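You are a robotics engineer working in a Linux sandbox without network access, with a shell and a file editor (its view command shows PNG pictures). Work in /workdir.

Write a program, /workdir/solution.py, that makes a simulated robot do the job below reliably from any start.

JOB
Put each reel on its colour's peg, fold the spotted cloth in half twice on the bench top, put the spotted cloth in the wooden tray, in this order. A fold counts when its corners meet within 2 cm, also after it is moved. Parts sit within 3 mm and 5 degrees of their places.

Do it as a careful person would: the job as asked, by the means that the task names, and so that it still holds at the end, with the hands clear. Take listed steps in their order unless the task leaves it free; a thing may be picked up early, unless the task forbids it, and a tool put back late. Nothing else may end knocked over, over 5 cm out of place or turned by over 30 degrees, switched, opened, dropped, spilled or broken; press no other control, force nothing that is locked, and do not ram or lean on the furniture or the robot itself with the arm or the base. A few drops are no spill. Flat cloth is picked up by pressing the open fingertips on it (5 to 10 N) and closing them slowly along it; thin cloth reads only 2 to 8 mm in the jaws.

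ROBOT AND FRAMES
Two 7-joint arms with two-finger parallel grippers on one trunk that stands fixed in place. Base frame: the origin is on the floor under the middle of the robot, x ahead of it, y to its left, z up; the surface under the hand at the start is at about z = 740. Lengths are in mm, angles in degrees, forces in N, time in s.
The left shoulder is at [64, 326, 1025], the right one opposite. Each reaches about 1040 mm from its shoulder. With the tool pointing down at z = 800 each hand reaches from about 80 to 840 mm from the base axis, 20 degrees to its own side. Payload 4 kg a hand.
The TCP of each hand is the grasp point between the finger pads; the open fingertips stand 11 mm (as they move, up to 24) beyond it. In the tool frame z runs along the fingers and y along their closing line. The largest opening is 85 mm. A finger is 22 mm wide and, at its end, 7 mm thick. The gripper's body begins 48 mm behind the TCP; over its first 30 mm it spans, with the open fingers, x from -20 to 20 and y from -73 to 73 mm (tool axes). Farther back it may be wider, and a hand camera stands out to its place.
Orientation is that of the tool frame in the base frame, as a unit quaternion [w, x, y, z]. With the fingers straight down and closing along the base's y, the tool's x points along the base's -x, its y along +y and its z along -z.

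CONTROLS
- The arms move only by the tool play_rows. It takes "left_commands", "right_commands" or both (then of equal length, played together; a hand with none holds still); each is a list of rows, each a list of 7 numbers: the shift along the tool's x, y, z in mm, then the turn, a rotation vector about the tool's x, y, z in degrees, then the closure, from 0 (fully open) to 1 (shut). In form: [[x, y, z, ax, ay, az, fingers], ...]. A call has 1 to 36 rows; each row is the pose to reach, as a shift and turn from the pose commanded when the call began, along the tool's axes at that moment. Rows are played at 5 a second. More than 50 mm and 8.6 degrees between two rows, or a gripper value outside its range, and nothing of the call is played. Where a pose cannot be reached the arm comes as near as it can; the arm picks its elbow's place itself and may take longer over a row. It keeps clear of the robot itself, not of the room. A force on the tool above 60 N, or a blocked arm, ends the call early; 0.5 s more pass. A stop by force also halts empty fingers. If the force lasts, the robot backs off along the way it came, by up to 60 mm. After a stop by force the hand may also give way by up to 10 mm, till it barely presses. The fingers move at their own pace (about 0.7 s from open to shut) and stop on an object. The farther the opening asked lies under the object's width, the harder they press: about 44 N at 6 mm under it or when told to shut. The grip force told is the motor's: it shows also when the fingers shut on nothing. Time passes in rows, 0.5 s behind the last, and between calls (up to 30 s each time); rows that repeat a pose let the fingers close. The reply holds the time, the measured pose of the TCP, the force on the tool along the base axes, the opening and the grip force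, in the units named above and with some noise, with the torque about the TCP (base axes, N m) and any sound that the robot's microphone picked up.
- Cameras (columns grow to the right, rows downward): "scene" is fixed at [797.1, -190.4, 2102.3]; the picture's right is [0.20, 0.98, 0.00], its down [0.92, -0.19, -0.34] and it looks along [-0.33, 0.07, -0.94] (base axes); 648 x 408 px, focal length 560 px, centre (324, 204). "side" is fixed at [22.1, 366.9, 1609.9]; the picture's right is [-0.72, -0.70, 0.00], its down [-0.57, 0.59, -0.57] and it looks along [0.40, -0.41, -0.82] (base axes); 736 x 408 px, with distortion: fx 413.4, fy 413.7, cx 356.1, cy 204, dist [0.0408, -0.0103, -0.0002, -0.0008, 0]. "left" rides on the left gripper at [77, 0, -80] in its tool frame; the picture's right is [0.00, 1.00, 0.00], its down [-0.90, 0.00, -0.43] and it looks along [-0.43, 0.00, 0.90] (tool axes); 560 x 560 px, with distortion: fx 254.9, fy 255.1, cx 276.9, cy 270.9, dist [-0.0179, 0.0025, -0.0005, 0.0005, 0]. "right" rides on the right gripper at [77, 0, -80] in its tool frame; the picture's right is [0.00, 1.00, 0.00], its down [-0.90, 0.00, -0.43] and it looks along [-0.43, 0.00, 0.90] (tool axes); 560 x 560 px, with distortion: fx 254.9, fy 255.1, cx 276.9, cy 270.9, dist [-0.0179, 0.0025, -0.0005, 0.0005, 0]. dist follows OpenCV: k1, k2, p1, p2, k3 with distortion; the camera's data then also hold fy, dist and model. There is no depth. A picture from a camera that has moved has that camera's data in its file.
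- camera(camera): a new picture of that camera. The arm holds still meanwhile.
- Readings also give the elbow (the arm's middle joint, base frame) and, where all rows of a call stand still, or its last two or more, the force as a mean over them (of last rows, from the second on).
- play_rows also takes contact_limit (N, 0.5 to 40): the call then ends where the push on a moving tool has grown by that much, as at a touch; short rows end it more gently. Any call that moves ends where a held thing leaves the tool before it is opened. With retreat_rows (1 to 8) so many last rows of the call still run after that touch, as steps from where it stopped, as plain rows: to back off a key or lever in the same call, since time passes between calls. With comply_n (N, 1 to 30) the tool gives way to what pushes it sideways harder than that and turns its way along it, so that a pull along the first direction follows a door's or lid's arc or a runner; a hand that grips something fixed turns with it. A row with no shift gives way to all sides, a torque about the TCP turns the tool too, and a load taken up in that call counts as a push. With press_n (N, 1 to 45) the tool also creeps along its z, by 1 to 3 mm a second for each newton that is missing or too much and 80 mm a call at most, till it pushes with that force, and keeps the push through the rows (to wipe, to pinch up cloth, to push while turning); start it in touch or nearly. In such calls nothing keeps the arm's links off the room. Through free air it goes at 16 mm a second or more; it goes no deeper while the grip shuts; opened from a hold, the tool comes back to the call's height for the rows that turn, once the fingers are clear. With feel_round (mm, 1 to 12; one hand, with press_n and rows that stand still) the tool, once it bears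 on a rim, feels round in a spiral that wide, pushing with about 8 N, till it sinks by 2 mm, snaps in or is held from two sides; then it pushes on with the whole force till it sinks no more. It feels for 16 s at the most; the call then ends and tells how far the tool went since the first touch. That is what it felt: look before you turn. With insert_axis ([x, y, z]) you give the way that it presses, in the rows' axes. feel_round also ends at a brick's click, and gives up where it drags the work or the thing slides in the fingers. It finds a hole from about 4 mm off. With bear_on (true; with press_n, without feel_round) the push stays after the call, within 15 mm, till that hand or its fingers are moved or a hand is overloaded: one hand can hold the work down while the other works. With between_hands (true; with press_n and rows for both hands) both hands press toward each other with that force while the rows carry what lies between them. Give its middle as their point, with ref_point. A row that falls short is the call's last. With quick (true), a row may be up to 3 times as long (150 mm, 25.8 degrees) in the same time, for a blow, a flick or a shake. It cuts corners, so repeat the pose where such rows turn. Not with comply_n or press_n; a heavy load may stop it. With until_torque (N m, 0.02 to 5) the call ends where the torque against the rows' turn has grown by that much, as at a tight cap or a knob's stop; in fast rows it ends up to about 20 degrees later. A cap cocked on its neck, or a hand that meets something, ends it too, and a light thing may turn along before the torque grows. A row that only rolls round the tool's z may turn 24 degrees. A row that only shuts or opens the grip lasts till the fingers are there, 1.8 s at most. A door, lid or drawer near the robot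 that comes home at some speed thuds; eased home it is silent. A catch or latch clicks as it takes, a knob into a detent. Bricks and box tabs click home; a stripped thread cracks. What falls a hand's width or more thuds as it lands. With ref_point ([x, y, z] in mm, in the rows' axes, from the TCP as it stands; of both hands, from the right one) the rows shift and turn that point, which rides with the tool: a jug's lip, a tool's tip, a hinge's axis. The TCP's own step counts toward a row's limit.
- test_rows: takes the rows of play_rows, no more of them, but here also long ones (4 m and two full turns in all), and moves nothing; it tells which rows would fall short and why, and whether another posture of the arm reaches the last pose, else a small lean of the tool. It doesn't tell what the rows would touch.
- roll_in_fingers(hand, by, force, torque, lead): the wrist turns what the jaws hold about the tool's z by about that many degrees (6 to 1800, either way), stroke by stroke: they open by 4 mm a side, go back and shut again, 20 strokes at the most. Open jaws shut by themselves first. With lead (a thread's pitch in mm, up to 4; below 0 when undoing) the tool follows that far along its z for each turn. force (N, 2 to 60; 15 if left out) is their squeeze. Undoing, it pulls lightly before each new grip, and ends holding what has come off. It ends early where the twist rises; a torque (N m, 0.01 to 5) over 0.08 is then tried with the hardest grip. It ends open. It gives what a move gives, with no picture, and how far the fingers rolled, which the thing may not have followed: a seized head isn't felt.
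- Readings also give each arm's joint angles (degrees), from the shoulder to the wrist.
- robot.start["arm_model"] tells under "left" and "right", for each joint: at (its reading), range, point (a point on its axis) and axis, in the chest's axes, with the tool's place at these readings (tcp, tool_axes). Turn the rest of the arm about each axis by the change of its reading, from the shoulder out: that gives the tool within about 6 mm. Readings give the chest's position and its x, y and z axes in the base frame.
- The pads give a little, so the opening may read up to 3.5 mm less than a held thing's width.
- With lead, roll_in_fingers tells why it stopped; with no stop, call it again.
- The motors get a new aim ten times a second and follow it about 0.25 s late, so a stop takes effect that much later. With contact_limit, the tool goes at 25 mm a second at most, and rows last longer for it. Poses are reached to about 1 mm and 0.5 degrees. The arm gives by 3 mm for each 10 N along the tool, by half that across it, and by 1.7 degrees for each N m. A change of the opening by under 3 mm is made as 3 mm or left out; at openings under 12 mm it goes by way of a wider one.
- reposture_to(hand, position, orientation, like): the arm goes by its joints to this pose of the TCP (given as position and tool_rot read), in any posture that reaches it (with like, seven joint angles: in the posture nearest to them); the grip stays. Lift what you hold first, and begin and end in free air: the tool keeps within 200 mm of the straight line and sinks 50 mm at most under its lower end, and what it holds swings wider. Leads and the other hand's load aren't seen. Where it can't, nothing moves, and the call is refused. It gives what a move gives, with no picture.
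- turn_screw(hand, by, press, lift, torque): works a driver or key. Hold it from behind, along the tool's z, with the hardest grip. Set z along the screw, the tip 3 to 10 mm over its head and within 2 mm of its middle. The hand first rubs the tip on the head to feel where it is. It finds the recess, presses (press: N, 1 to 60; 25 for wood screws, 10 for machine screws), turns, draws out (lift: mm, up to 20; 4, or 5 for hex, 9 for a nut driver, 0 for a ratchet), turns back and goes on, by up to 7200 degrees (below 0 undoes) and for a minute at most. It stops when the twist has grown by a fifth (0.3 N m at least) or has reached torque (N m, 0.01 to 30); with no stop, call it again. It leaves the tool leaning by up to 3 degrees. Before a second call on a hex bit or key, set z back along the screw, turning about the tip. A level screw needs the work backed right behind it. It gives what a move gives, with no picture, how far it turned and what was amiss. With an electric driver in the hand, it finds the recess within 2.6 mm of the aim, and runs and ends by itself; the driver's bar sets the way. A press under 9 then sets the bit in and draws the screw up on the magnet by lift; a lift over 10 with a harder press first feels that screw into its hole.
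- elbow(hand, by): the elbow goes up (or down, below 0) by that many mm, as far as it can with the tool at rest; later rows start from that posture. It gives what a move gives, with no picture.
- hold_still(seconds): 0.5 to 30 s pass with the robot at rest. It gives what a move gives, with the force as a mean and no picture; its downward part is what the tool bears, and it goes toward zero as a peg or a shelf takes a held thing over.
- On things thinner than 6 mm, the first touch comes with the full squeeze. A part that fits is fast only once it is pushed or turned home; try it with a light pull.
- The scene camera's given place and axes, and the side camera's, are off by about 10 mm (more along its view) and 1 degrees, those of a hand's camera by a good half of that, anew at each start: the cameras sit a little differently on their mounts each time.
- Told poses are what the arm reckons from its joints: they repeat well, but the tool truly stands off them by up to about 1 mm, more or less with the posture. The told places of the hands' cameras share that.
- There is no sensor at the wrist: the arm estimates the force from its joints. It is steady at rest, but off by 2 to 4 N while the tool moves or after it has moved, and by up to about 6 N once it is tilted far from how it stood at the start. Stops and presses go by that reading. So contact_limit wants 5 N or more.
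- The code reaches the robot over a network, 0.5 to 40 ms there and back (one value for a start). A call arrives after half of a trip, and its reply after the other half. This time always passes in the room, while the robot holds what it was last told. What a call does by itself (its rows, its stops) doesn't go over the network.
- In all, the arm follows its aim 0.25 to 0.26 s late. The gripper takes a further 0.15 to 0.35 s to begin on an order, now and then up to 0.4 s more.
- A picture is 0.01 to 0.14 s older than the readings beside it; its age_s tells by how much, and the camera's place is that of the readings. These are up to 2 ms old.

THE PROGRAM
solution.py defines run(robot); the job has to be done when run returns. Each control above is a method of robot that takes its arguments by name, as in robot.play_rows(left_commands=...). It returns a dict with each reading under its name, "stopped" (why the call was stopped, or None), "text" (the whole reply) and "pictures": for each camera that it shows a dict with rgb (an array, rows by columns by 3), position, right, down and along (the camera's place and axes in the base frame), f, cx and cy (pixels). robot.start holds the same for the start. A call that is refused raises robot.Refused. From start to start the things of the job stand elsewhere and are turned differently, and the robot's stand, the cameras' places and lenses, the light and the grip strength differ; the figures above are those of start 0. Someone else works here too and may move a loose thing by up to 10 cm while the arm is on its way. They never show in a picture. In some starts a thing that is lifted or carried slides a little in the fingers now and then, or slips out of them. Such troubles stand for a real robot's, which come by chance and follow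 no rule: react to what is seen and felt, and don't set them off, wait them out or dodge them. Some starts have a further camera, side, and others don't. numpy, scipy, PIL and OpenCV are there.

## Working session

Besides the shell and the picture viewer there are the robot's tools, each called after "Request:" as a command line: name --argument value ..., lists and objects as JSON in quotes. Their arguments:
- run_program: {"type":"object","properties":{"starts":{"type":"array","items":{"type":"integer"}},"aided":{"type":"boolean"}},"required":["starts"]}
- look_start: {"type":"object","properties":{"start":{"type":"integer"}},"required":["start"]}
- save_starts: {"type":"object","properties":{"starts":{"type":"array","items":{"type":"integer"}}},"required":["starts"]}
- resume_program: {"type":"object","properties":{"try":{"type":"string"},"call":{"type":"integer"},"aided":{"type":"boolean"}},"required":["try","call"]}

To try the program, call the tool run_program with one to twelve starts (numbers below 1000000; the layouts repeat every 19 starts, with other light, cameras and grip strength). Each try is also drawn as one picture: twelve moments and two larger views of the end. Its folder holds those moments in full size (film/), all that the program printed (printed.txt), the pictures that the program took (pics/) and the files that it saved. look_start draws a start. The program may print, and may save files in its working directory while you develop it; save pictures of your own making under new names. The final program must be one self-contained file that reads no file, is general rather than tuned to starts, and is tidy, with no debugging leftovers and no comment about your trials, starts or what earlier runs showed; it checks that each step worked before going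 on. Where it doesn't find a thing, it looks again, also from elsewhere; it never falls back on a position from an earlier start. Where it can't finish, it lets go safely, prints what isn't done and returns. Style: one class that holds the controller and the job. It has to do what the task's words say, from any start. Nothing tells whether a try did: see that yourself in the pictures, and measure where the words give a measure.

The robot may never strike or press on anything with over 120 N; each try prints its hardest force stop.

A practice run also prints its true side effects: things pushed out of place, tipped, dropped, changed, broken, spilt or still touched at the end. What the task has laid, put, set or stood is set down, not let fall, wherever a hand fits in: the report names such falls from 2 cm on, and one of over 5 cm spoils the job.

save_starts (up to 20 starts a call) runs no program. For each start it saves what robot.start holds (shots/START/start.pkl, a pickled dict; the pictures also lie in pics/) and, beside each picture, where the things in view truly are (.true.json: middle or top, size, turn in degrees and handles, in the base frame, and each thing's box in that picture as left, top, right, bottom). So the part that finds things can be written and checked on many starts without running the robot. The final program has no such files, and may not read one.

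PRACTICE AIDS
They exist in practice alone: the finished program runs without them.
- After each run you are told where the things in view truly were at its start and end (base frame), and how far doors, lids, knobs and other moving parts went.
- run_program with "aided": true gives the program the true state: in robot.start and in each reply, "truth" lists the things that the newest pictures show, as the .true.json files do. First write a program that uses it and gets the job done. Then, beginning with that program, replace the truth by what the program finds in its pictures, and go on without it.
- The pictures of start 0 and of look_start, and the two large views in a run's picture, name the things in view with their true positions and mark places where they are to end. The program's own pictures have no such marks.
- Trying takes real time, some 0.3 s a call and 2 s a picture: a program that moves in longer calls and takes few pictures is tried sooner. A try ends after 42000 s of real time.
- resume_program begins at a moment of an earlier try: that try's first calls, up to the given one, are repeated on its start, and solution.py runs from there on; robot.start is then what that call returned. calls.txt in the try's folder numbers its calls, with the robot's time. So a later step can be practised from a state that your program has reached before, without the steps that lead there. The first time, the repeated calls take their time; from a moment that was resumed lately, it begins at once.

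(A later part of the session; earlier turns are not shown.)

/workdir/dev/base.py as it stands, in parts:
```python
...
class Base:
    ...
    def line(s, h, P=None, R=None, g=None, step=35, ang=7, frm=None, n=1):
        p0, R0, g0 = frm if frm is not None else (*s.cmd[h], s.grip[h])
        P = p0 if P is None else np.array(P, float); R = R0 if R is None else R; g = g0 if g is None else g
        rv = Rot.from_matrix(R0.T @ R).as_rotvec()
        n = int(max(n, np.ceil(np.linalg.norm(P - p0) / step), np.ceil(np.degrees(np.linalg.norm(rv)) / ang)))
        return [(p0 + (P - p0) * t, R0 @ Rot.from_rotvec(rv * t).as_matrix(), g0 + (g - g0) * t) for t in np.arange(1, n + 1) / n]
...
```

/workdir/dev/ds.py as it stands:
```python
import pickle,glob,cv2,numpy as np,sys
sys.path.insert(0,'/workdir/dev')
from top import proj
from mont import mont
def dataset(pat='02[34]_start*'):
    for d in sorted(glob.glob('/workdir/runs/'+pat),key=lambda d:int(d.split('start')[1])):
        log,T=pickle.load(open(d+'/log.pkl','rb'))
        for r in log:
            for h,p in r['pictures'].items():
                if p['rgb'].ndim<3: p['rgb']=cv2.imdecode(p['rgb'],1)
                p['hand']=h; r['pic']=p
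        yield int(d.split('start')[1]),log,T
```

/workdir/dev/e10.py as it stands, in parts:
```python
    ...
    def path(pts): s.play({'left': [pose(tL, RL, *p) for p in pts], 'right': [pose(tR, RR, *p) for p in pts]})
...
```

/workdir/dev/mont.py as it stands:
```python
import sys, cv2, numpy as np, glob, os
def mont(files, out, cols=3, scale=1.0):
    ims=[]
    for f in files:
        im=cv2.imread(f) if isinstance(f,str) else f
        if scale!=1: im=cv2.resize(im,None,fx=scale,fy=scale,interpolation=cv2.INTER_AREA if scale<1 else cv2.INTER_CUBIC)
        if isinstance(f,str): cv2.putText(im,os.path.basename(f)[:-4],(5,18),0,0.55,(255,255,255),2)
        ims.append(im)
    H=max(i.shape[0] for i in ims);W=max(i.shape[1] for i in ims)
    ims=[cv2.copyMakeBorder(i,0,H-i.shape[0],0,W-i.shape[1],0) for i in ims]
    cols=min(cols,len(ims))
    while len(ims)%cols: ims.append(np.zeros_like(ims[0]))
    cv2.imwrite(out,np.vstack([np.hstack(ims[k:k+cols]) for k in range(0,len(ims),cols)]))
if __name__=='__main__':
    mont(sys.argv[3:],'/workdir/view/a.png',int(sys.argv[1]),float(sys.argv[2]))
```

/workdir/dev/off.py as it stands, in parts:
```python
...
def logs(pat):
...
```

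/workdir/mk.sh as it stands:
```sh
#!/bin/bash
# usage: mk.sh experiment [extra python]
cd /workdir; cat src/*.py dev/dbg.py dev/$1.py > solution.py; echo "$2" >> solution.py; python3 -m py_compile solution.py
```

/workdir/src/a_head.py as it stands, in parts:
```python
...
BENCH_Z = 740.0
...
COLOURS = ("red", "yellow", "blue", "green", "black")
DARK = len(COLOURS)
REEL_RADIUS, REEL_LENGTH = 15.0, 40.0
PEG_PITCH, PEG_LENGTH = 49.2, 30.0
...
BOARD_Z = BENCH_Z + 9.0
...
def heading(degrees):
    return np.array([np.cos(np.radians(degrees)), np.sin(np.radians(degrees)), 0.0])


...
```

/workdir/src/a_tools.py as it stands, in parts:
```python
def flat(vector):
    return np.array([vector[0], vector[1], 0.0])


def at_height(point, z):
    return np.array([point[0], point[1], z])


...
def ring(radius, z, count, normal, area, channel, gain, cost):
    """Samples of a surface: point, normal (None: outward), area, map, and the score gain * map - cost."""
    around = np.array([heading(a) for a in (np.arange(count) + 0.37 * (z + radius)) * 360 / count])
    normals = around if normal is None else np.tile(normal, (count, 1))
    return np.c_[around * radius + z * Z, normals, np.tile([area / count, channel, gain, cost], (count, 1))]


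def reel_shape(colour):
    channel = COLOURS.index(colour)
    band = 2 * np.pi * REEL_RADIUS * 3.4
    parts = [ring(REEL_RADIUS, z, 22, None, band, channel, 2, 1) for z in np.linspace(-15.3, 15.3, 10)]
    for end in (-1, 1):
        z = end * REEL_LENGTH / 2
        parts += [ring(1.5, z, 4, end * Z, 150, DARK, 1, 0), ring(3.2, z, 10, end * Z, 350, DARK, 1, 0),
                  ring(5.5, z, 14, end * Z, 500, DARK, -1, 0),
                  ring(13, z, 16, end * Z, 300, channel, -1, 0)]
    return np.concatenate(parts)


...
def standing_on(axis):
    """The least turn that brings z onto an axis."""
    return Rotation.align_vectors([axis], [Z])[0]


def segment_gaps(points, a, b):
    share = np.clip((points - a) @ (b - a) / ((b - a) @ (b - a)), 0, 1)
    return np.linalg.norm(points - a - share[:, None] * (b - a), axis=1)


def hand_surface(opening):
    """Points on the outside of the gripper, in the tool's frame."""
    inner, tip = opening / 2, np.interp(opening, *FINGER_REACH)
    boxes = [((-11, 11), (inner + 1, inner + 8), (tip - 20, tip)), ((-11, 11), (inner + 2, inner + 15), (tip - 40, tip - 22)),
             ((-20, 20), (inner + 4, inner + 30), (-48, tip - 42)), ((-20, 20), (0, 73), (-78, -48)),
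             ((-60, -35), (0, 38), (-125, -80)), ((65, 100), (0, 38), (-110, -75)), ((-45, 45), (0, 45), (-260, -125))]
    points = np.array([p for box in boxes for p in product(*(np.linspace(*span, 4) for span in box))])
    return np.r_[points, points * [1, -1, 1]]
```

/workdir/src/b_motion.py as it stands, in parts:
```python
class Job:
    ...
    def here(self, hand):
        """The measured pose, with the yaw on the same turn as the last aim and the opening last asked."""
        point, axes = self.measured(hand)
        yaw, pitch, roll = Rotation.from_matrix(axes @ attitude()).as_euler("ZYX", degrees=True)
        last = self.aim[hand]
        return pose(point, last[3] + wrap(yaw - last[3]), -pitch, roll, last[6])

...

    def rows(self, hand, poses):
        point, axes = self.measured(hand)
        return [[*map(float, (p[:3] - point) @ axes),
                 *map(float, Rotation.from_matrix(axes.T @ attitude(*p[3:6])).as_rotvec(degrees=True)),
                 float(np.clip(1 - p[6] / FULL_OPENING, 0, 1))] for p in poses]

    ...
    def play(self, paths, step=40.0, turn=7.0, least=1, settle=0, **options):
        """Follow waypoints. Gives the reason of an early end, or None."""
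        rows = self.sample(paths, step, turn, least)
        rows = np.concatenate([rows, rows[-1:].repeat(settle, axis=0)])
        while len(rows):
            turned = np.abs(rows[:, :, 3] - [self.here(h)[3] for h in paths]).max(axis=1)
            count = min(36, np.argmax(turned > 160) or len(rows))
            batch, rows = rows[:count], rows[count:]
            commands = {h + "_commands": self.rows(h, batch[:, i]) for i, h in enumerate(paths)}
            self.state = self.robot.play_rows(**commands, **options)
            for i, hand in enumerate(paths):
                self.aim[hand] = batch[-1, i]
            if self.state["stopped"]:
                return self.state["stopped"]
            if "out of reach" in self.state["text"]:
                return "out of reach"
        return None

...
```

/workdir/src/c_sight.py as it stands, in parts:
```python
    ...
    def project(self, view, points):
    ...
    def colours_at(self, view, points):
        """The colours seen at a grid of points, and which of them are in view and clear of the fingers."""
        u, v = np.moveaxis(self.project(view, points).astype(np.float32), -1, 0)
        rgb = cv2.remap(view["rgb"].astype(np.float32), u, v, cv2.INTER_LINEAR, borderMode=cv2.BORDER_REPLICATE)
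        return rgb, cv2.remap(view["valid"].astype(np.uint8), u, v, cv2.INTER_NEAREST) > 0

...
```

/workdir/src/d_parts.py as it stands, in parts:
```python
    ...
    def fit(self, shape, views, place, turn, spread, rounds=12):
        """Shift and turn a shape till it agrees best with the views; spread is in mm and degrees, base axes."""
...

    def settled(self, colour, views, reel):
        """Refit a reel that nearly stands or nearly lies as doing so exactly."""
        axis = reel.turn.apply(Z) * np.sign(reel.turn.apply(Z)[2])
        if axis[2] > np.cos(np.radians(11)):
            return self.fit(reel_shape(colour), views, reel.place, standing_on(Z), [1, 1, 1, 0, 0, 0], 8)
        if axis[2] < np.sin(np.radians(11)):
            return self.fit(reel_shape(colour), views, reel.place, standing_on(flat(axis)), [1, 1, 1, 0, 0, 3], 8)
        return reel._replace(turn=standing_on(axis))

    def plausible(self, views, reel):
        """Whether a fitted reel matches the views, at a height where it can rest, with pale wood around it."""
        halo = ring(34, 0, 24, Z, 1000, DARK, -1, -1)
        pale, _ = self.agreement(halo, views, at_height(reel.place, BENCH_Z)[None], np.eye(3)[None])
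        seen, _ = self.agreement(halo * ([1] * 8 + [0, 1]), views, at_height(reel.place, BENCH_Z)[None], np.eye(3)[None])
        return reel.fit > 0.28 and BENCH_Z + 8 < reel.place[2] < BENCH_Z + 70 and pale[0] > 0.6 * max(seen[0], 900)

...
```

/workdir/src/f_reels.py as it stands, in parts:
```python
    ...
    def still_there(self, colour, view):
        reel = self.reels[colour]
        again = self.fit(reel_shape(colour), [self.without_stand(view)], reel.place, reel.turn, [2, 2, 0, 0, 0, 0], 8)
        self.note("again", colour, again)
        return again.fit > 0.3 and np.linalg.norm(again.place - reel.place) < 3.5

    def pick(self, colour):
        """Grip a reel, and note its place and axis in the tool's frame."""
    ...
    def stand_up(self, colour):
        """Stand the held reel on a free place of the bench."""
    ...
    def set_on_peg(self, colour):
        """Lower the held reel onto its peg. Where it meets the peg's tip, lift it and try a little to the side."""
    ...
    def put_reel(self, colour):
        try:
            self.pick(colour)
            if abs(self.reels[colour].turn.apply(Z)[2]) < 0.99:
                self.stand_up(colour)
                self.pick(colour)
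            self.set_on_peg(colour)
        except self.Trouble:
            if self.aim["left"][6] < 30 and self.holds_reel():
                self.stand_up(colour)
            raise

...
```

```bash
cd /workdir && cat > /tmp/a.py <<'EOF'
import sys; sys.path.insert(0,'/workdir/dev')
from off import *
from mont import mont
for n,s,L in logs('028_start1'):
    for i,v in enumerate(L[14:36],14):
        t=v['truth'].get('black'); print(i, round(v['clock']), v['tcp'][0], v['width'], t and (t['centre'], t['tilt']))
    ims=[L[i]['rgb'][:450,:,::-1].copy() for i in (23,24,25,27,28,29)]
    mont(ims,'/workdir/view/a.png',3,0.9)
EOF
python3 /tmp/a.py
```

```text
14 52 [527.7  70.5 996.6] 85.2 ([534.0, 74.0, 769.0], 0)
15 55 [484.   61.7 930.8] 85.2 ([534.0, 74.0, 769.0], 0)
16 58 [486.5  63.8 931.2] 85.2 ([534.0, 74.0, 769.0], 0)
17 62 [484.2  65.8 931.1] 85.2 ([534.0, 74.0, 769.0], 0)
18 71 [297.4   2.2 811.4] 85.2 ([534.0, 74.0, 769.0], 0)
19 91 [454.6 223.4 824.1] 85.2 ([534.0, 74.0, 769.0], 0)
20 96 [485.7  61.9 930.5] 85.2 ([534.0, 74.0, 769.0], 0)
21 99 [486.7  63.9 931.4] 85.2 ([534.0, 74.0, 769.0], 0)
22 103 [485.1  66.  930.5] 85.2 ([534.0, 74.0, 769.0], 0)
23 111 [532.9  73.5 831.8] 85.2 ([534.0, 74.0, 769.0], 0)
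24 124 [484.3  66.8 930.5] 84.8 ([589.0, 61.0, 769.0], 0)
25 127 [487.   64.  931.2] 84.8 ([589.0, 61.0, 769.0], 0)
26 131 [483.8  62.9 930.8] 84.8 ([589.0, 61.0, 769.0], 0)
27 141 [587.4  60.7 832.4] 84.8 ([589.0, 61.0, 769.0], 0)
28 154 [484.4  66.4 931.2] 85.2 ([684.0, 0.0, 755.0], 90)
29 158 [486.4  63.9 930.2] 85.2 ([684.0, 0.0, 755.0], 90)
30 161 [484.8  62.1 931.9] 85.2 ([684.0, 0.0, 755.0], 90)
31 169 [679.2   5.2 814.8] 85.2 ([684.0, 0.0, 755.0], 90)
32 192 [484.6  63.3 930.8] 85.2 ([518.0, 177.0, 760.0], 0)
33 195 [486.6  64.1 930.7] 85.2 ([518.0, 177.0, 760.0], 0)
34 199 [484.7  66.3 931.3] 85.2 ([518.0, 177.0, 760.0], 0)
35 206 [477.2 116.9 833.6] 85.2 ([518.0, 177.0, 760.0], 0)
```

```bash
cd /workdir && cat > /tmp/a.py <<'EOF'
import sys; sys.path.insert(0,'/workdir/dev')
from off import *
from mont import mont
ims=[]
for n,s,L in logs('028_start[2305]'):
    for i,v in enumerate(L[18:],18):
        if v['width']<80 or v['tcp'][0][2]>850: continue
        c,t=min(((c,t) for c,t in v['truth'].items() if c in COLOURS),key=lambda ct:np.linalg.norm(np.array(ct[1]['centre'])-v['tcp'][0]))
        if t['tilt'] not in (0,180) or len(ims)>=12 or (i%3): continue
        C=np.array(t['centre']); p=s.project(v,C).astype(int); 
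        im=cv2.resize(v['rgb'][p[1]-55:p[1]+55,p[0]-55:p[0]+55,::-1],None,fx=3,fy=3,interpolation=cv2.INTER_CUBIC)
        for z in (-20,-17,17,20):
            for q in s.project(v,np.array([C+15*heading(a)+z*Z for a in range(0,360,15)])):
                cv2.circle(im,tuple((((q-p+55)+.5)*3-.5).round().astype(int).tolist()),1,(255,255,255) if abs(z)==20 else (255,0,255),-1)
        ims.append(im)
mont(ims,'/workdir/view/a.png',4,1)
print(len(ims))
EOF
python3 /tmp/a.py
```

```text
Traceback (most recent call last):
  File "/tmp/a.py", line 8, in <module>
    c,t=min(((c,t) for c,t in v['truth'].items() if c in COLOURS),key=lambda ct:np.linalg.norm(np.array(ct[1]['centre'])-v['tcp'][0]))
        ~~~^^^^^^^^^^^^^^^^^^^^^^^^^^^^^^^^^^^^^^^^^^^^^^^^^^^^^^^^^^^^^^^^^^^^^^^^^^^^^^^^^^^^^^^^^^^^^^^^^^^^^^^^^^^^^^^^^^^^^^^^^^^
ValueError: min() iterable argument is empty
```

```bash
cd /workdir && sed -i "s/if v\['width'\]<80 or/if v['width']<80 or not set(v['truth'])\&set(COLOURS) or/" /tmp/a.py && python3 /tmp/a.py
```

```text
9
```

View /workdir/view/a.png

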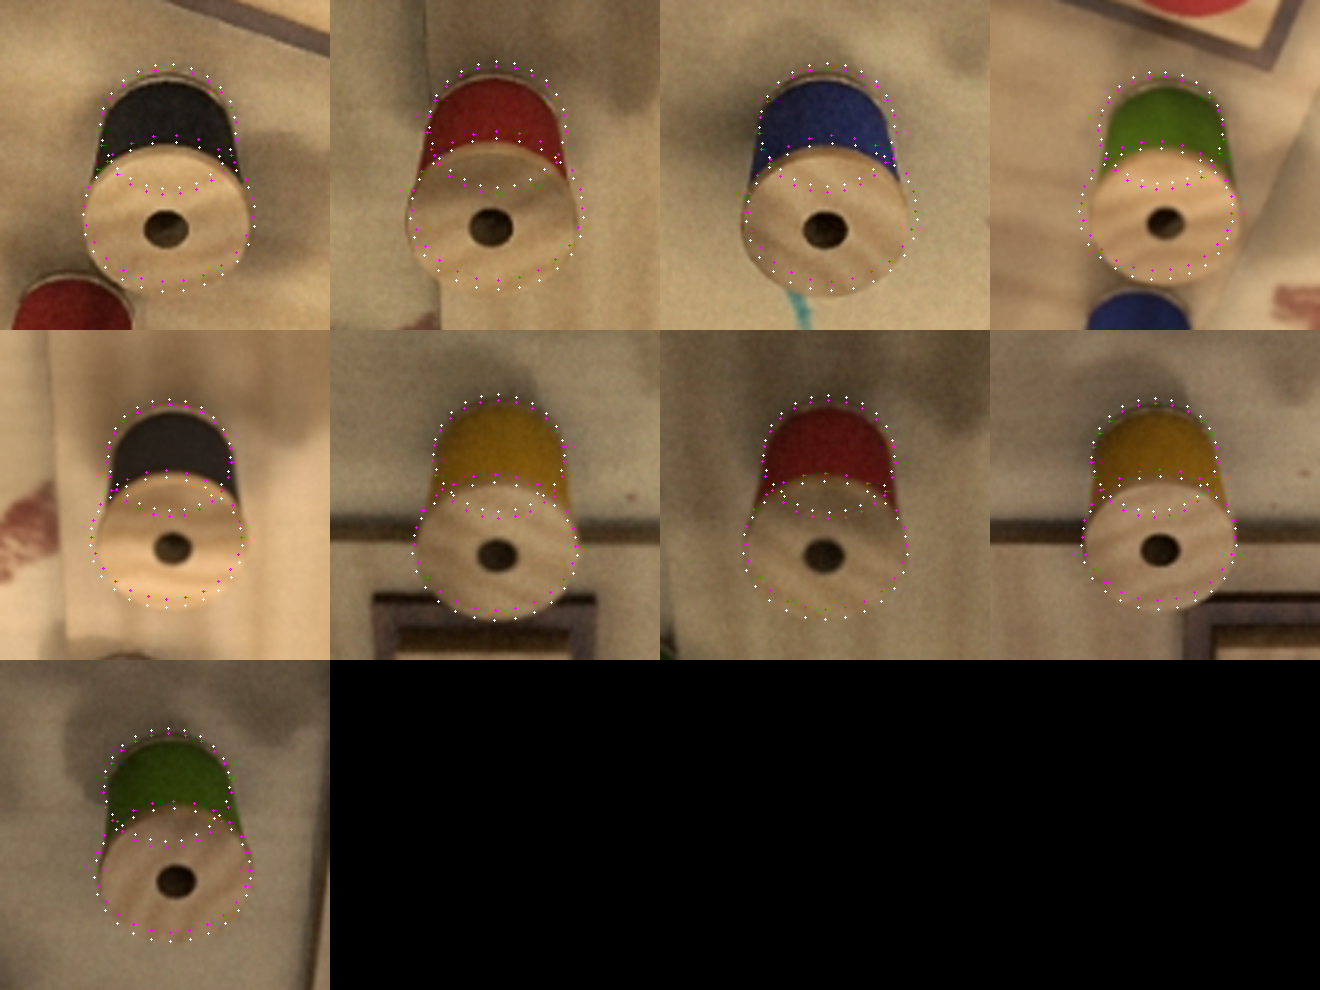

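```bash
cd /workdir && cat > /tmp/a.py <<'EOF'
import sys; sys.path.insert(0,'/workdir/dev')
from off import *
import off
data=list(logs('028_start*'))
def shape(colour,R,H,rb):
    channel = COLOURS.index(colour); band = 2 * np.pi * R * 3.4
    parts = [ring(R, z, 22, None, band, channel, 2, 1) for z in np.linspace(-H, H, 10)]
    for end in (-1, 1):
        z = end * 20
        parts += [ring(1.5, z, 4, end * Z, 150, DARK, 1, 0), ring(rb, z, 10, end * Z, 350, DARK, 1, 0), ring(5.5, z, 14, end * Z, 500, DARK, -1, 0), ring(13, z, 16, end * Z, 300, channel, -1, 0)]
    return np.concatenate(parts)
for R,H,rb in ((15,15.3,3.2),(14,15.3,3.2),(14,15.3,2.6),(13.4,15.3,2.6)):
    E1=[];E2=[];E3=[]
    for n,s,L in data:
        for i,v in enumerate(L[18:],18):
            T={c:t for c,t in v['truth'].items() if c in COLOURS}
            if v['width']<80 or not T or v['tcp'][0][2]>850: continue
            c,t=min(T.items(),key=lambda ct:np.linalg.norm(np.array(ct[1]['centre'])-v['tcp'][0]))
            if t['tilt'] not in (0,180) or t['centre'][2]>775: continue
            r=s.fit(shape(c,R,H,rb),[v],np.array(t['centre']),Rotation.identity(),[2,2,0,0,0,0],8)
            E1.append([*((r.place-t['centre'])@v['tcp'][1])[:2],r.fit])
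        for c in COLOURS:
            t=L[16]['truth'].get(c)
            if not t or t['tilt'] not in (0,180): continue
            for E,dz in ((E2,2),(E3,0)):
                r=s.fit(shape(c,R,H,rb),L[15:18],np.array(t['centre']),Rotation.identity(),[2,2,dz,0,0,0],10); E.append([*(r.place-t['centre']),r.fit])
    np.set_printoptions(precision=2)
    print(R,H,rb,'single',np.mean(E1,0),np.std(E1,0),'free',np.mean(E2,0),np.std(E2,0),'snap',np.mean(E3,0),np.std(E3,0))
EOF
python3 /tmp/a.py
```

```text
15 15.3 3.2 single [-0.86  0.62  0.64] [0.74 0.87 0.04] free [-0.37  0.06 -0.36  0.52] [0.84 0.7  0.94 0.06] snap [-0.31  0.06  0.    0.52] [0.6  0.73 0.   0.06]
14 15.3 3.2 single [-0.85  0.59  0.74] [0.69 0.79 0.05] free [-0.3   0.07 -0.66  0.59] [0.74 0.61 0.85 0.07] snap [-0.33  0.04  0.    0.58] [0.61 0.6  0.   0.07]
14 15.3 2.6 single [-0.89  0.61  0.79] [0.66 0.77 0.04] free [-0.31  0.08 -0.47  0.67] [0.56 0.57 0.7  0.07] snap [-0.31  0.06  0.    0.66] [0.5  0.55 0.   0.07]
13.4 15.3 2.6 single [-0.5   0.63  0.82] [0.59 0.76 0.04] free [-0.26  0.12 -0.53  0.69] [0.58 0.51 0.7  0.07] snap [-0.19  0.07  0.    0.68] [0.54 0.51 0.   0.07]
```

```bash
cd /workdir && python3 - <<'EOF'
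p='src/f_reels.py'; s=open(p).read()
s=s.replace('''            if abs(self.reels[colour].turn.apply(Z)[2]) < 0.99:
                self.stand_up(colour)
                self.pick(colour)
            self.set_on_peg(colour)
''','''            if abs(self.reels[colour].turn.apply(Z)[2]) > 0.99:
                self.set_on_peg(colour)
            else:
                self.stand_up(colour)
''').replace('reel.place) < 3.5','reel.place) < 4')
open(p,'w').write(s)
p='src/a_tools.py'; s=open(p).read()
s=s.replace("ring(REEL_RADIUS, z, 22, None, band, channel, 2, 1)","ring(REEL_RADIUS - 0.8, z, 22, None, band, channel, 2, 1)").replace("ring(3.2, z, 10","ring(2.6, z, 10")
a=s.index('def segment_gaps'); b=s.index('def hand_surface'); s=s[:a]+s[b:]
open(p,'w').write(s)
p='src/a_head.py'; s=open(p).read()
s=s.replace("REEL_LENGTH = 15.0, 40.0","REEL_LENGTH = 14.5, 40.0")
open(p,'w').write(s)
p='src/d_parts.py'; s=open(p).read()
a=s.index('    def settled('); b=s.index('    def plausible(')
s=s[:a]+'''    def settled(self, colour, views, reel):
        """Refit a reel that nearly stands or lies on the bench or the board as doing so exactly."""
        axis = reel.turn.apply(Z) * np.sign(reel.turn.apply(Z)[2])
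        if axis[2] > np.cos(np.radians(11)):
            axis, height, spin = Z, REEL_LENGTH / 2, 0
        elif axis[2] < np.sin(np.radians(11)):
            axis, height, spin = flat(axis), REEL_RADIUS, 3
        else:
            return reel._replace(turn=standing_on(axis))
        z = min((BENCH_Z + height, BOARD_Z + height), key=lambda z: abs(z - reel.place[2] - 1))
        place = at_height(reel.place, z) if abs(z - reel.place[2]) < 6 else reel.place
        return self.fit(reel_shape(colour), views, place, standing_on(axis), [2, 2, 0, 0, 0, spin], 10)

'''+s[b:]
open(p,'w').write(s)
p='src/b_motion.py'; s=open(p).read()
s=s.replace('''            if "out of reach" in self.state["text"]:
                return "out of reach"
''','''            if "out of reach" in self.state["text"] and max(map(self.shortfall, paths)) > 4:
                return "out of reach"
''').replace('''    def rows(self''','''    def shortfall(self, hand):
        """How far, in mm or degrees, the hand is from its last aim."""
        return np.abs(self.here(hand) - self.aim[hand]).max()

    def rows(self''')
open(p,'w').write(s)
EOF
./mk.sh x_reels; cat > /tmp/a.py <<'EOF'
import sys; sys.path.insert(0,'/workdir/dev')
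from off import *
from mont import mont
import json
ims=[]
for n in (4,16,10):
    for cam in ('scene','side'):
        try: im=cv2.imread(f'/workdir/shots/{n}/pics/000_{cam}.png'); print(n,cam,im.shape)
        except Exception as e: print(e)
print(glob.glob('/workdir/runs/02[34]_start4/pics/*.png')[-14:])
EOF
python3 /tmp/a.py; cat runs/023_start10/printed.txt | head; cat dev/mont.py
```

```text
4 scene (408, 648, 3)
4 side (408, 736, 3)
16 scene (408, 648, 3)
16 side (408, 736, 3)
10 scene (408, 648, 3)
10 side (408, 736, 3)
['/workdir/runs/023_start4/pics/000_right.png', '/workdir/runs/023_start4/pics/040_left.png', '/workdir/runs/023_start4/pics/023_left.png', '/workdir/runs/023_start4/pics/052_left.png', '/workdir/runs/023_start4/pics/009_right.png', '/workdir/runs/023_start4/pics/014_right.png', '/workdir/runs/023_start4/pics/033_left.png', '/workdir/runs/023_start4/pics/007_right.png', '/workdir/runs/023_start4/pics/031_left.png', '/workdir/runs/023_start4/pics/038_left.png', '/workdir/runs/023_start4/pics/003_left.png', '/workdir/runs/023_start4/pics/026_left.png', '/workdir/runs/023_start4/pics/000_side.png', '/workdir/runs/023_start4/pics/017_right.png']
(True, 'every row is in reach') (False, 'left hand would fall short: row 2, 3, 4 (row 2: joint 4 at its end (1 is at the shoulder); short by 31.0 mm and 0.0 degrees; no clear posture reaches the last pose from here)')
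import sys, cv2, numpy as np, glob, os
def mont(files, out, cols=3, scale=1.0):
    ims=[]
    for f in files:
        im=cv2.imread(f) if isinstance(f,str) else f
        if scale!=1: im=cv2.resize(im,None,fx=scale,fy=scale,interpolation=cv2.INTER_AREA if scale<1 else cv2.INTER_CUBIC)
        if isinstance(f,str): cv2.putText(im,os.path.basename(f)[:-4],(5,18),0,0.55,(255,255,255),2)
        ims.append(im)
    H=max(i.shape[0] for i in ims);W=max(i.shape[1] for i in ims)
    ims=[cv2.copyMakeBorder(i,0,H-i.shape[0],0,W-i.shape[1],0) for i in ims]
    cols=min(cols,len(ims))
    while len(ims)%cols: ims.append(np.zeros_like(ims[0]))
    cv2.imwrite(out,np.vstack([np.hstack(ims[k:k+cols]) for k in range(0,len(ims),cols)]))
if __name__=='__main__':
    mont(sys.argv[3:],'/workdir/view/a.png',int(sys.argv[1]),float(sys.argv[2]))
```

Request:
run_program --starts '[4,16,10]' --aided true

```text
start 4: the program ran to its end; ended at 618 s after 503 calls; force stops 0; side effects: none; picture: runs/029_start4/film.png
truly, at the start (base frame, mm): red waxed thread reel middle [382.0, 173.0, 769.0], turned 170.0 degrees; yellow waxed thread reel middle [562.0, 138.0, 754.0], turned 91.0 degrees; blue waxed thread reel middle [313.0, 222.0, 754.0], turned 1.0 degrees; green waxed thread reel middle [332.0, 139.0, 769.0], turned 77.0 degrees; black waxed thread reel middle [225.0, 161.0, 760.0], turned 166.0 degrees; spotted cloth middle [420.0, -163.0, 741.0], its own corners [[348.0, 64.0, 750.0], [211.0, -265.0, 741.0], [485.0, -387.0, 741.0], [620.0, -51.0, 742.0]], 100% lying open; bench top top [585.0, -255.0, 740.0], turned -90.0 degrees; sewing tray top [351.0, -516.0, 745.0], turned -89.0 degrees; reel stand middle [385.0, 56.0, 775.0], turned -89.0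 degrees; reel board middle [385.0, 100.0, 747.0], turned -90.0 degrees
truly, at the end (base frame, mm): red waxed thread reel middle [277.0, 64.0, 788.0], turned 163.0 degrees; yellow waxed thread reel middle [326.0, 62.0, 788.0], turned 152.0 degrees; blue waxed thread reel middle [375.0, 60.0, 788.0], turned 82.0 degrees; green waxed thread reel middle [424.0, 58.0, 788.0], turned 73.0 degrees; black waxed thread reel middle [473.0, 56.0, 788.0], turned -168.0 degrees; spotted cloth middle [418.0, -163.0, 741.0], its own corners [[342.0, 63.0, 750.0], [211.0, -266.0, 741.0], [486.0, -386.0, 741.0], [617.0, -47.0, 742.0]], 100% lying open; bench top top [585.0, -255.0, 740.0], turned -90.0 degrees; sewing tray top [351.0, -516.0, 745.0], turned -89.0 degrees; reel stand middle [375.0, 60.0, 776.0], turned -93.0 degrees; reel board middle [380.0, 95.0, 747.0], turned -92.0 degrees; wooden tray middle [351.0, -516.0, 752.0], turned -89.0 degrees; teal t-shirt middle [579.0, -746.0, 772.0], its own corners (two of the hem, then the upper outer ends) [[491.0, -754.0, 742.0], [564.0, -741.0, 741.0], [624.0, -844.0, 741.0], [520.0, -670.0, 741.0]], the middle of its top edge [666.0, -769.0, 742.0], 21% lying open
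survey [  0.9   0.1 -10.5] 0.79 0 
yel [-0.7 -0. ] gre [0.4 0.7] hand [-0.8  0.1 -0.6] 0 seat [0.6 2.4] Trying again: the green reel does not go onto its peg.
survey [ -2.2  -0.1 -10.1] 0.78 0 yel NONE
bla [1.1 1.3] hand [ 0.4 -0.4 -0.2] 1 seat [0.3 2.1] try 10 -1.5
red [-1.1 -0.1] hand [-1.8  0.2  0.5] 0 seat [ 2.3 -0.9] Trying again: the red reel does not go onto its peg.
survey [ 0.2  0.1 -9.8] 0.73 0 yel [-12.4 -17.    0.7] 68/0 0.35 | bla NONE
gre [ 0.3 -0.2] hand [-0.6 -0.7  0. ] 0 seat [1.1 1.9] Trying again: the green reel does not go onto its peg.
survey [ -2.7   0.2 -11. ] 0.74 0 yel [-11.6 -15.2  -5.5] 59/0 0.36 | bla [-44.4  10.5  -5. ] 0/10 0.17
bla [ -4.6 -14.4] Trying again: the black reel has moved.
survey [ -2.7   0.  -10.5] 0.82 1 yel NONE
gre [ 0.5 -0.1] hand [-1.  -0.1 -0.8] 0 seat [0.2 1.7] try 4 1.5
blu [ 1.3 -1.3] red [-1.   0.4] hand [-0.2  0.5  0.1] 0 seat [ 1.2 -2.3] try 5 2.6
survey [ -2.7   0.  -10.5] 0.82 3 yel NONE | blu [-0.7  2.2  0. ] 0/180 0.69
blu [ 0.8 -0.7] hand [ 1.1  0.9 -0.4] 180 seat [ 0.2 -1.3] try 4 2.7
survey [ -2.7   0.  -10.5] 0.82 4 yel NONE
yel [-0.7  0.3] hand [-0.6  0.8  0.2] 0 seat [ 0.2 -1.3] try 4 2.8
survey [ -2.7   0.  -10.5] 0.82 5 
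DONE 617.8

start 16: the program ran to its end; ended at 555 s after 459 calls; force stops 0; side effects: none; picture: runs/029_start16/film.png
truly, at the start (base frame, mm): red waxed thread reel middle [348.0, 177.0, 769.0], turned -172.0 degrees; yellow waxed thread reel middle [552.0, 195.0, 769.0], turned -90.0 degrees; blue waxed thread reel middle [261.0, 112.0, 754.0], turned -81.0 degrees; green waxed thread reel middle [359.0, 271.0, 754.0], turned -21.0 degrees; black waxed thread reel middle [427.0, 198.0, 769.0], turned 152.0 degrees; spotted cloth middle [478.0, -113.0, 741.0], its own corners [[398.0, 112.0, 750.0], [274.0, -221.0, 741.0], [552.0, -334.0, 741.0], [675.0, 7.0, 742.0]], 100% lying open; bench top top [635.0, -205.0, 740.0], turned -90.0 degrees; sewing tray top [408.0, -497.0, 745.0], turned -89.0 degrees; reel board middle [435.0, 150.0, 747.0], turned -90.0 degrees; reel stand middle [435.0, 105.0, 775.0], turned -90.0 degrees
truly, at the end (base frame, mm): red waxed thread reel middle [333.0, 107.0, 788.0], turned -127.0 degrees; yellow waxed thread reel middle [382.0, 108.0, 788.0], turned -55.0 degrees; blue waxed thread reel middle [431.0, 109.0, 788.0], turned -143.0 degrees; green waxed thread reel middle [480.0, 109.0, 788.0], turned -142.0 degrees; black waxed thread reel middle [529.0, 111.0, 788.0], turned 156.0 degrees; spotted cloth middle [477.0, -112.0, 742.0], its own corners [[394.0, 113.0, 750.0], [273.0, -222.0, 741.0], [553.0, -333.0, 741.0], [672.0, 10.0, 742.0]], 100% lying open; bench top top [635.0, -205.0, 740.0], turned -90.0 degrees; sewing tray top [408.0, -497.0, 745.0], turned -89.0 degrees; reel stand middle [431.0, 109.0, 776.0], turned -89.0 degrees; reel board middle [429.0, 143.0, 747.0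], turned -89.0 degrees; wooden tray middle [408.0, -497.0, 752.0], turned -89.0 degrees; teal t-shirt middle [629.0, -696.0, 772.0], its own corners (two of the hem, then the upper outer ends) [[542.0, -703.0, 742.0], [614.0, -691.0, 741.0], [674.0, -794.0, 741.0], [570.0, -620.0, 741.0]], the middle of its top edge [716.0, -719.0, 742.0], 21% lying open
survey [ -0.4  -0.4 -11.4] 0.77 0 
blu [-2.1 -0.3] red [-0.7 -0.4] hand [-0.3  0.1  0.4] 0 seat [-0.3  1.7] Trying again: the red reel does not go onto its peg.
survey [ 2.3 -0.7 -9.5] 0.77 0 
yel [-1.2 -0.2] hand [-0.5 -0.4 -0.3] 0 seat [-0.4  1.3] Trying again: the yellow reel does not go onto its peg.
survey [  0.7  -0.8 -11.1] 0.77 0 blu [-0.2 -4.9  2.3] 14/180 0.59
bla [-0.6 -0.2] hand [ 0.2 -0.4  0.3] 0 seat [-0.9  2. ] try 11 0.8
red [-0.7  0.3] hand [ 0.2 -0.1  0. ] 1 seat [-2.9 -2. ] Trying again: the red reel does not go onto its peg.
survey [ 1.6 -0.5  1.2] 0.8 1 blu NONE
red [-1.2  1.2] hand [-1.5 -0.3  0.2] 0 seat [ 0.1 -0.3] try 0 0.4
yel [-0.8  1. ] hand [ 0.4 -0.   0.5] 0 seat [ 1.1 -0.3] try 2 -0.1
gre [-3.1  0.9] survey [ 1.6 -0.5  1.2] 0.8 3 blu [ 1.6 -2.5 -0.6] 13/180 0.87 | gre [ 52.  -63.6   5. ] 0/90 0.73
blu [-4.3  4.4] Trying again: the blue reel has moved.
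survey [ 1.6 -0.5  1.2] 0.8 3 gre [ 52.3 -63.6   5. ] 0/90 0.73
blu [-0.6 -0.4] try 2 -0.4
gre [-1.   0.6] hand [ 0.1 -0.4 -0. ] 180 seat [ 1.1 -0.3] try 2 -0.4
survey [ 1.6 -0.5  1.2] 0.8 5 
DONE 555.0

start 10: the program ran to its end; ended at 291 s after 175 calls; force stops 0; side effects: none; picture: runs/029_start10/film.png
truly, at the start (base frame, mm): red waxed thread reel middle [391.0, 276.0, 754.0], turned -5.0 degrees; yellow waxed thread reel middle [325.0, 230.0, 769.0], turned -177.0 degrees; blue waxed thread reel middle [235.0, 246.0, 760.0], turned 47.0 degrees; green waxed thread reel middle [544.0, 140.0, 760.0], turned -27.0 degrees; black waxed thread reel middle [471.0, 189.0, 769.0], turned -109.0 degrees; spotted cloth middle [441.0, -107.0, 741.0], its own corners [[332.0, 105.0, 754.0], [253.0, -240.0, 741.0], [543.0, -316.0, 741.0], [621.0, 38.0, 742.0]], 100% lying open; bench top top [585.0, -205.0, 740.0], turned -90.0 degrees; sewing tray top [332.0, -463.0, 745.0], turned -89.0 degrees; reel stand middle [384.0, 134.0, 769.0], turned 91.0 degrees; reel board middle [385.0, 150.0, 747.0], turned -90.0 degrees
truly, at the end (base frame, mm): red waxed thread reel middle [405.0, 275.0, 755.0], turned -5.0 degrees; yellow waxed thread reel middle [356.0, 340.0, 760.0], turned -177.0 degrees; blue waxed thread reel middle [366.0, 292.0, 755.0], turned 8.0 degrees; green waxed thread reel middle [534.0, 290.0, 760.0], turned -27.0 degrees; black waxed thread reel middle [474.0, 340.0, 760.0], turned -119.0 degrees; spotted cloth middle [442.0, -107.0, 741.0], its own corners [[333.0, 105.0, 754.0], [253.0, -240.0, 741.0], [543.0, -316.0, 741.0], [621.0, 38.0, 742.0]], 100% lying open; bench top top [585.0, -205.0, 740.0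], turned -90.0 degrees; sewing tray top [332.0, -463.0, 745.0], turned -89.0 degrees; reel stand middle [385.0, 134.0, 769.0], turned 94.0 degrees; reel board middle [385.0, 150.0, 747.0], turned -90.0 degrees; wooden tray middle [332.0, -463.0, 752.0], turned -89.0 degrees; teal t-shirt middle [579.0, -696.0, 772.0], its own corners (two of the hem, then the upper outer ends) [[491.0, -704.0, 742.0], [564.0, -691.0, 741.0], [624.0, -794.0, 741.0], [520.0, -620.0, 741.0]], the middle of its top edge [666.0, -719.0, 742.0], 21% lying open
survey [  1.3   0.8 -90.4] 0.62 0 
gre [ 0.2 -0.1] Trying again: no room for the hand.
survey [  1.3   0.7 -90.7] 0.62 0 
bla [ 0.  -0.8] Trying again: no room for the hand.
survey [  1.3   0.6 -90.1] 0.61 0 
yel [ 1.5 -0.2] Trying again: no room for the hand.
survey [  1.1   0.8 -90.3] 0.61 0 
blu [ 1.6 -0.4] Trying again: no room for the hand.
survey [  1.3   0.7 -90.2] 0.61 0 
blu [ 1.  -0.2] Trying again: no room for the hand.
survey [  1.4   0.8 -90.4] 0.62 0 yel [-1.2  3.6  1.5] 13/0 0.50
Trying again: no room for the hand.
survey [  1.4   1.  -89.7] 0.61 0 
Trying again: no room for the hand.
survey [  1.3   0.8 -90.3] 0.61 0 
Trying again: no room for the hand.
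survey [  1.4   0.7 -90.1] 0.61 0 
Trying again: no room for the hand.
survey [  1.3   0.7 -90.3] 0.62 0 yel [-1.1  3.3  1.1] 11/0 0.50
Trying again: no room for the hand.
survey [  1.4   0.8 -90.1] 0.62 0 
Trying again: no room for the hand.
survey [  1.4   0.7 -90. ] 0.61 0 yel [-1.2  3.8  1.1] 13/0 0.50
Trying again: no room for the hand.
survey [  1.3   0.8 -89.9] 0.6 0 
Trying again: no room for the hand.
survey [  1.4   0.9 -90.1] 0.61 0 
Trying again: no room for the hand.
TROUBLE not all reels are on their pegs []
```

```bash
cd /workdir && cat > /tmp/a.py <<'EOF'
import sys; sys.path.insert(0,'/workdir/dev')
from off import *
from mont import mont
ims=[]
for n,s,L in logs('029_start*'):
    for i in (15,16,17):
        ims.append(L[i]['rgb'][110:430,90:470,::-1].copy())
mont(ims,'/workdir/view/a.png',3,1.3)
EOF
python3 /tmp/a.py
```

```text
(no output)
```

View /workdir/view/a.png

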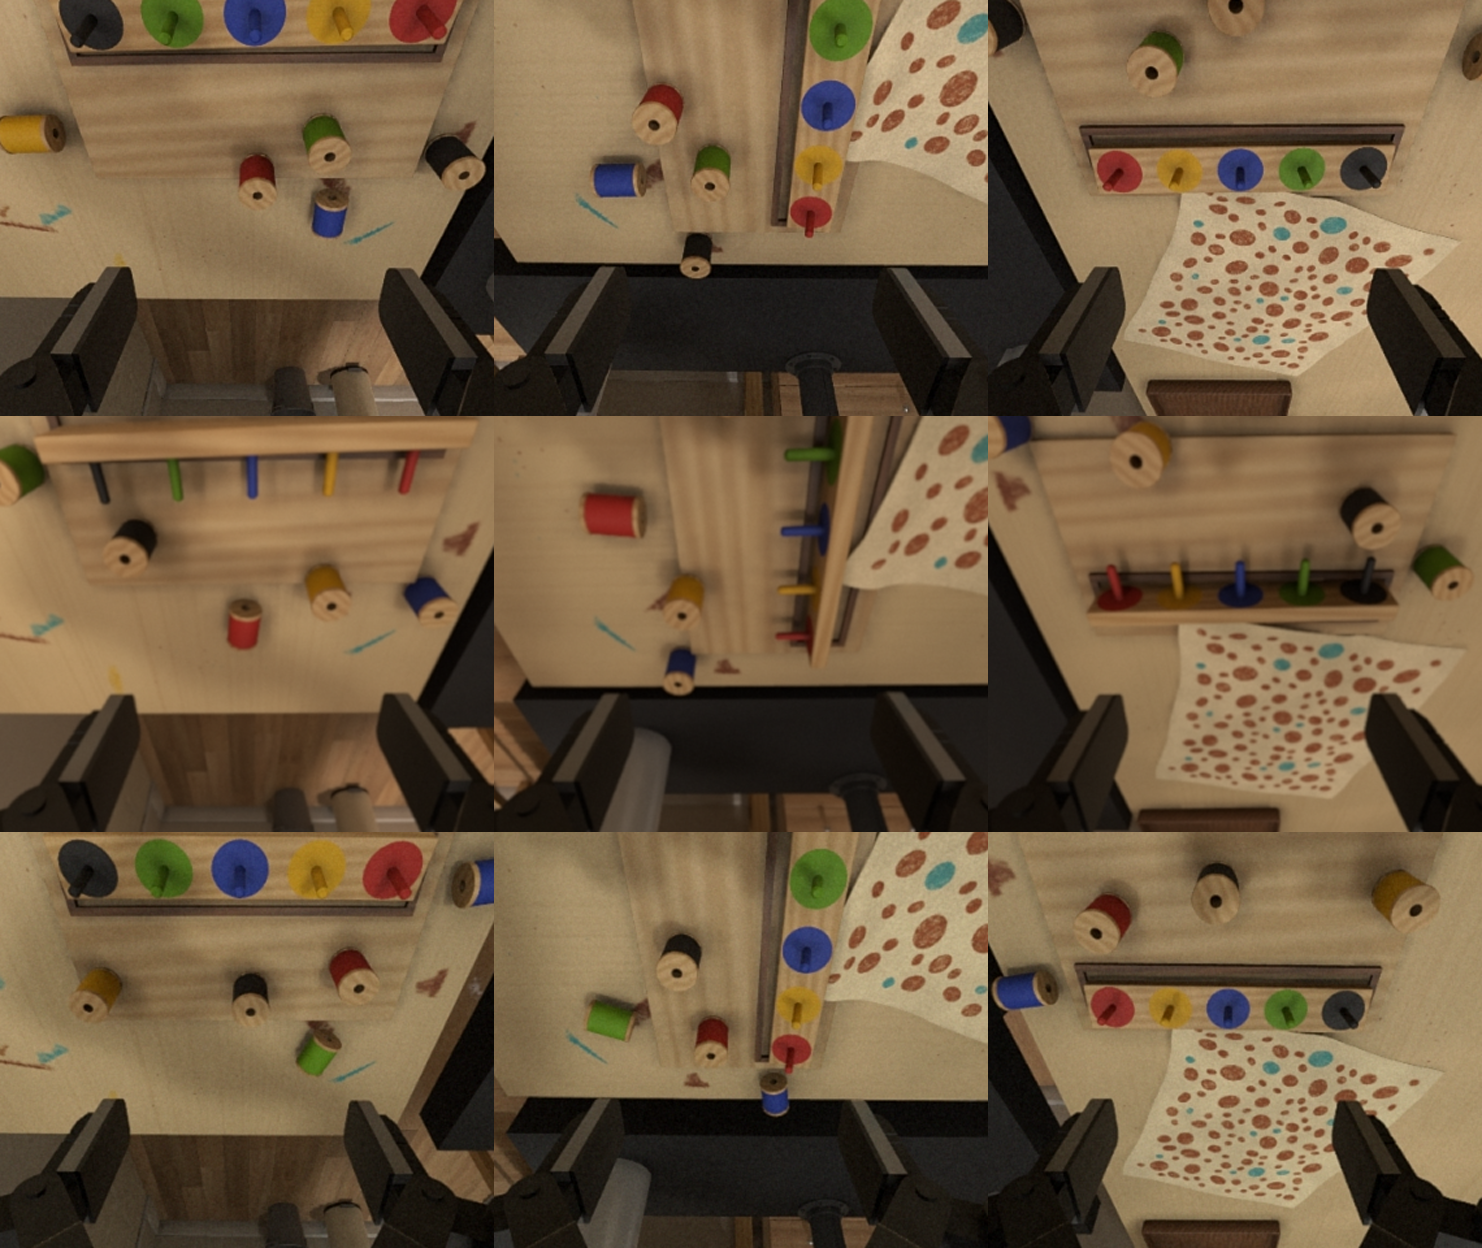

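Request:
look_start --start 10

```text
clock: 0.0
left_position: [484.9, 245.7, 994.2]
left_tool_rot: [0.0, 0.0, 1.0, 0.0]
left_force: [0.0, 0.0, 0.0]
left_ft_torque: [0.0, 0.0, 0.0]
left_width: 85.2
left_grip_force: 0.1
left_joint angles: [-10.9, 22.9, -31.3, 91.4, 12.4, 69.2, 157.1]
left_elbow: [216.0, 366.0, 1413.9]
right_position: [527.0, -132.8, 1009.9]
right_tool_rot: [0.001, 0.0, 1.0, 0.0]
right_force: [0.0, 0.0, 0.0]
right_ft_torque: [0.0, 0.0, 0.0]
right_width: 85.2
right_grip_force: 0.1
right_joint angles: [3.1, 32.7, -34.7, 74.3, 18.3, 78.4, 142.9]
right_elbow: [284.9, -324.0, 1381.1]
chest position: [-0.1, 0.0, 1024.8]
chest axes: [[1.0, 0.0, 0.0], [0.0, 1.0, 0.0], [0.0, 0.0, 1.0]]
pictures: runs/030_start10/pics/000_scene.png, runs/030_start10/pics/000_right.png, runs/030_start10/pics/000_left.png, runs/030_start10/pics/000_side.png
```

View /workdir/runs/030_start10/pics/000_left.png

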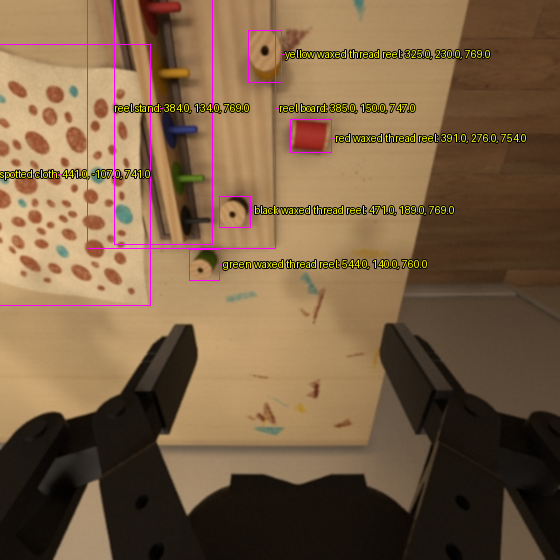

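View /workdir/runs/030_start10/pics/000_side.png

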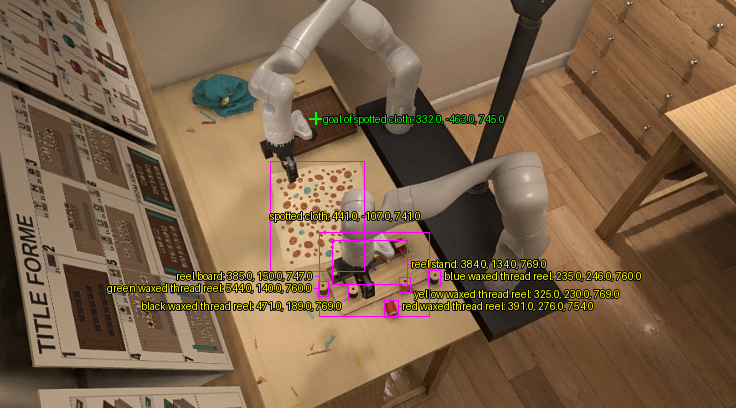

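```bash
cd /workdir && cat > /tmp/a.py <<'EOF'
import sys; sys.path.insert(0,'/workdir/dev')
from off import *
from mont import mont
ims=[]
for pat,idx in (('029_start10',(15,17)),('029_start4',(15,17)),('028_start3',(15,17))):
  for n,s,L in logs(pat):
    b=np.array(L[16]['truth']['reel board']['centre'])
    for i in idx:
        y,x=np.mgrid[20:-100:-0.4,-150:150:0.4]
        P=np.stack([x+b[0],y+b[1],np.full(x.shape,754)],-1)
        im=(s.colours_at(L[i],P)[0]*1.3).clip(0,255).astype(np.uint8)[:,:,::-1].copy()
        for k in range(-140,141,10): cv2.line(im,(int((k+150)*2.5),0),(int((k+150)*2.5),12 if k%50==0 else 5),(255,255,255))
        for k in range(-90,20,10): cv2.line(im,(0,int((20-k)*2.5)),(12 if k%50==0 else 5,int((20-k)*2.5)),(255,255,255))
        cv2.rectangle(im,(int((150-130)*2.5),int((20+40-27)*2.5)),(int((150+130)*2.5),int((20+40+27)*2.5)),(0,255,0))
        ims.append(im)
    print({k:(t.get('size'),t['centre']) for k,t in L[16]['truth'].items() if 'reel ' in k and 'centre' in t})
mont(ims,'/workdir/view/a.png',2,1)
EOF
python3 /tmp/a.py
```

```text
{'reel stand': ([40.0, 240.0, 44.0], [384.0, 134.0, 769.0]), 'reel board': ([170.0, 280.0, 14.0], [385.0, 150.0, 747.0])}
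{'reel stand': ([40.0, 240.0, 44.0], [385.0, 56.0, 775.0]), 'reel board': ([170.0, 280.0, 14.0], [385.0, 100.0, 747.0])}
{'reel stand': ([40.0, 240.0, 44.0], [385.0, 60.0, 771.0]), 'reel board': ([170.0, 280.0, 14.0], [385.0, 100.0, 747.0])}
```

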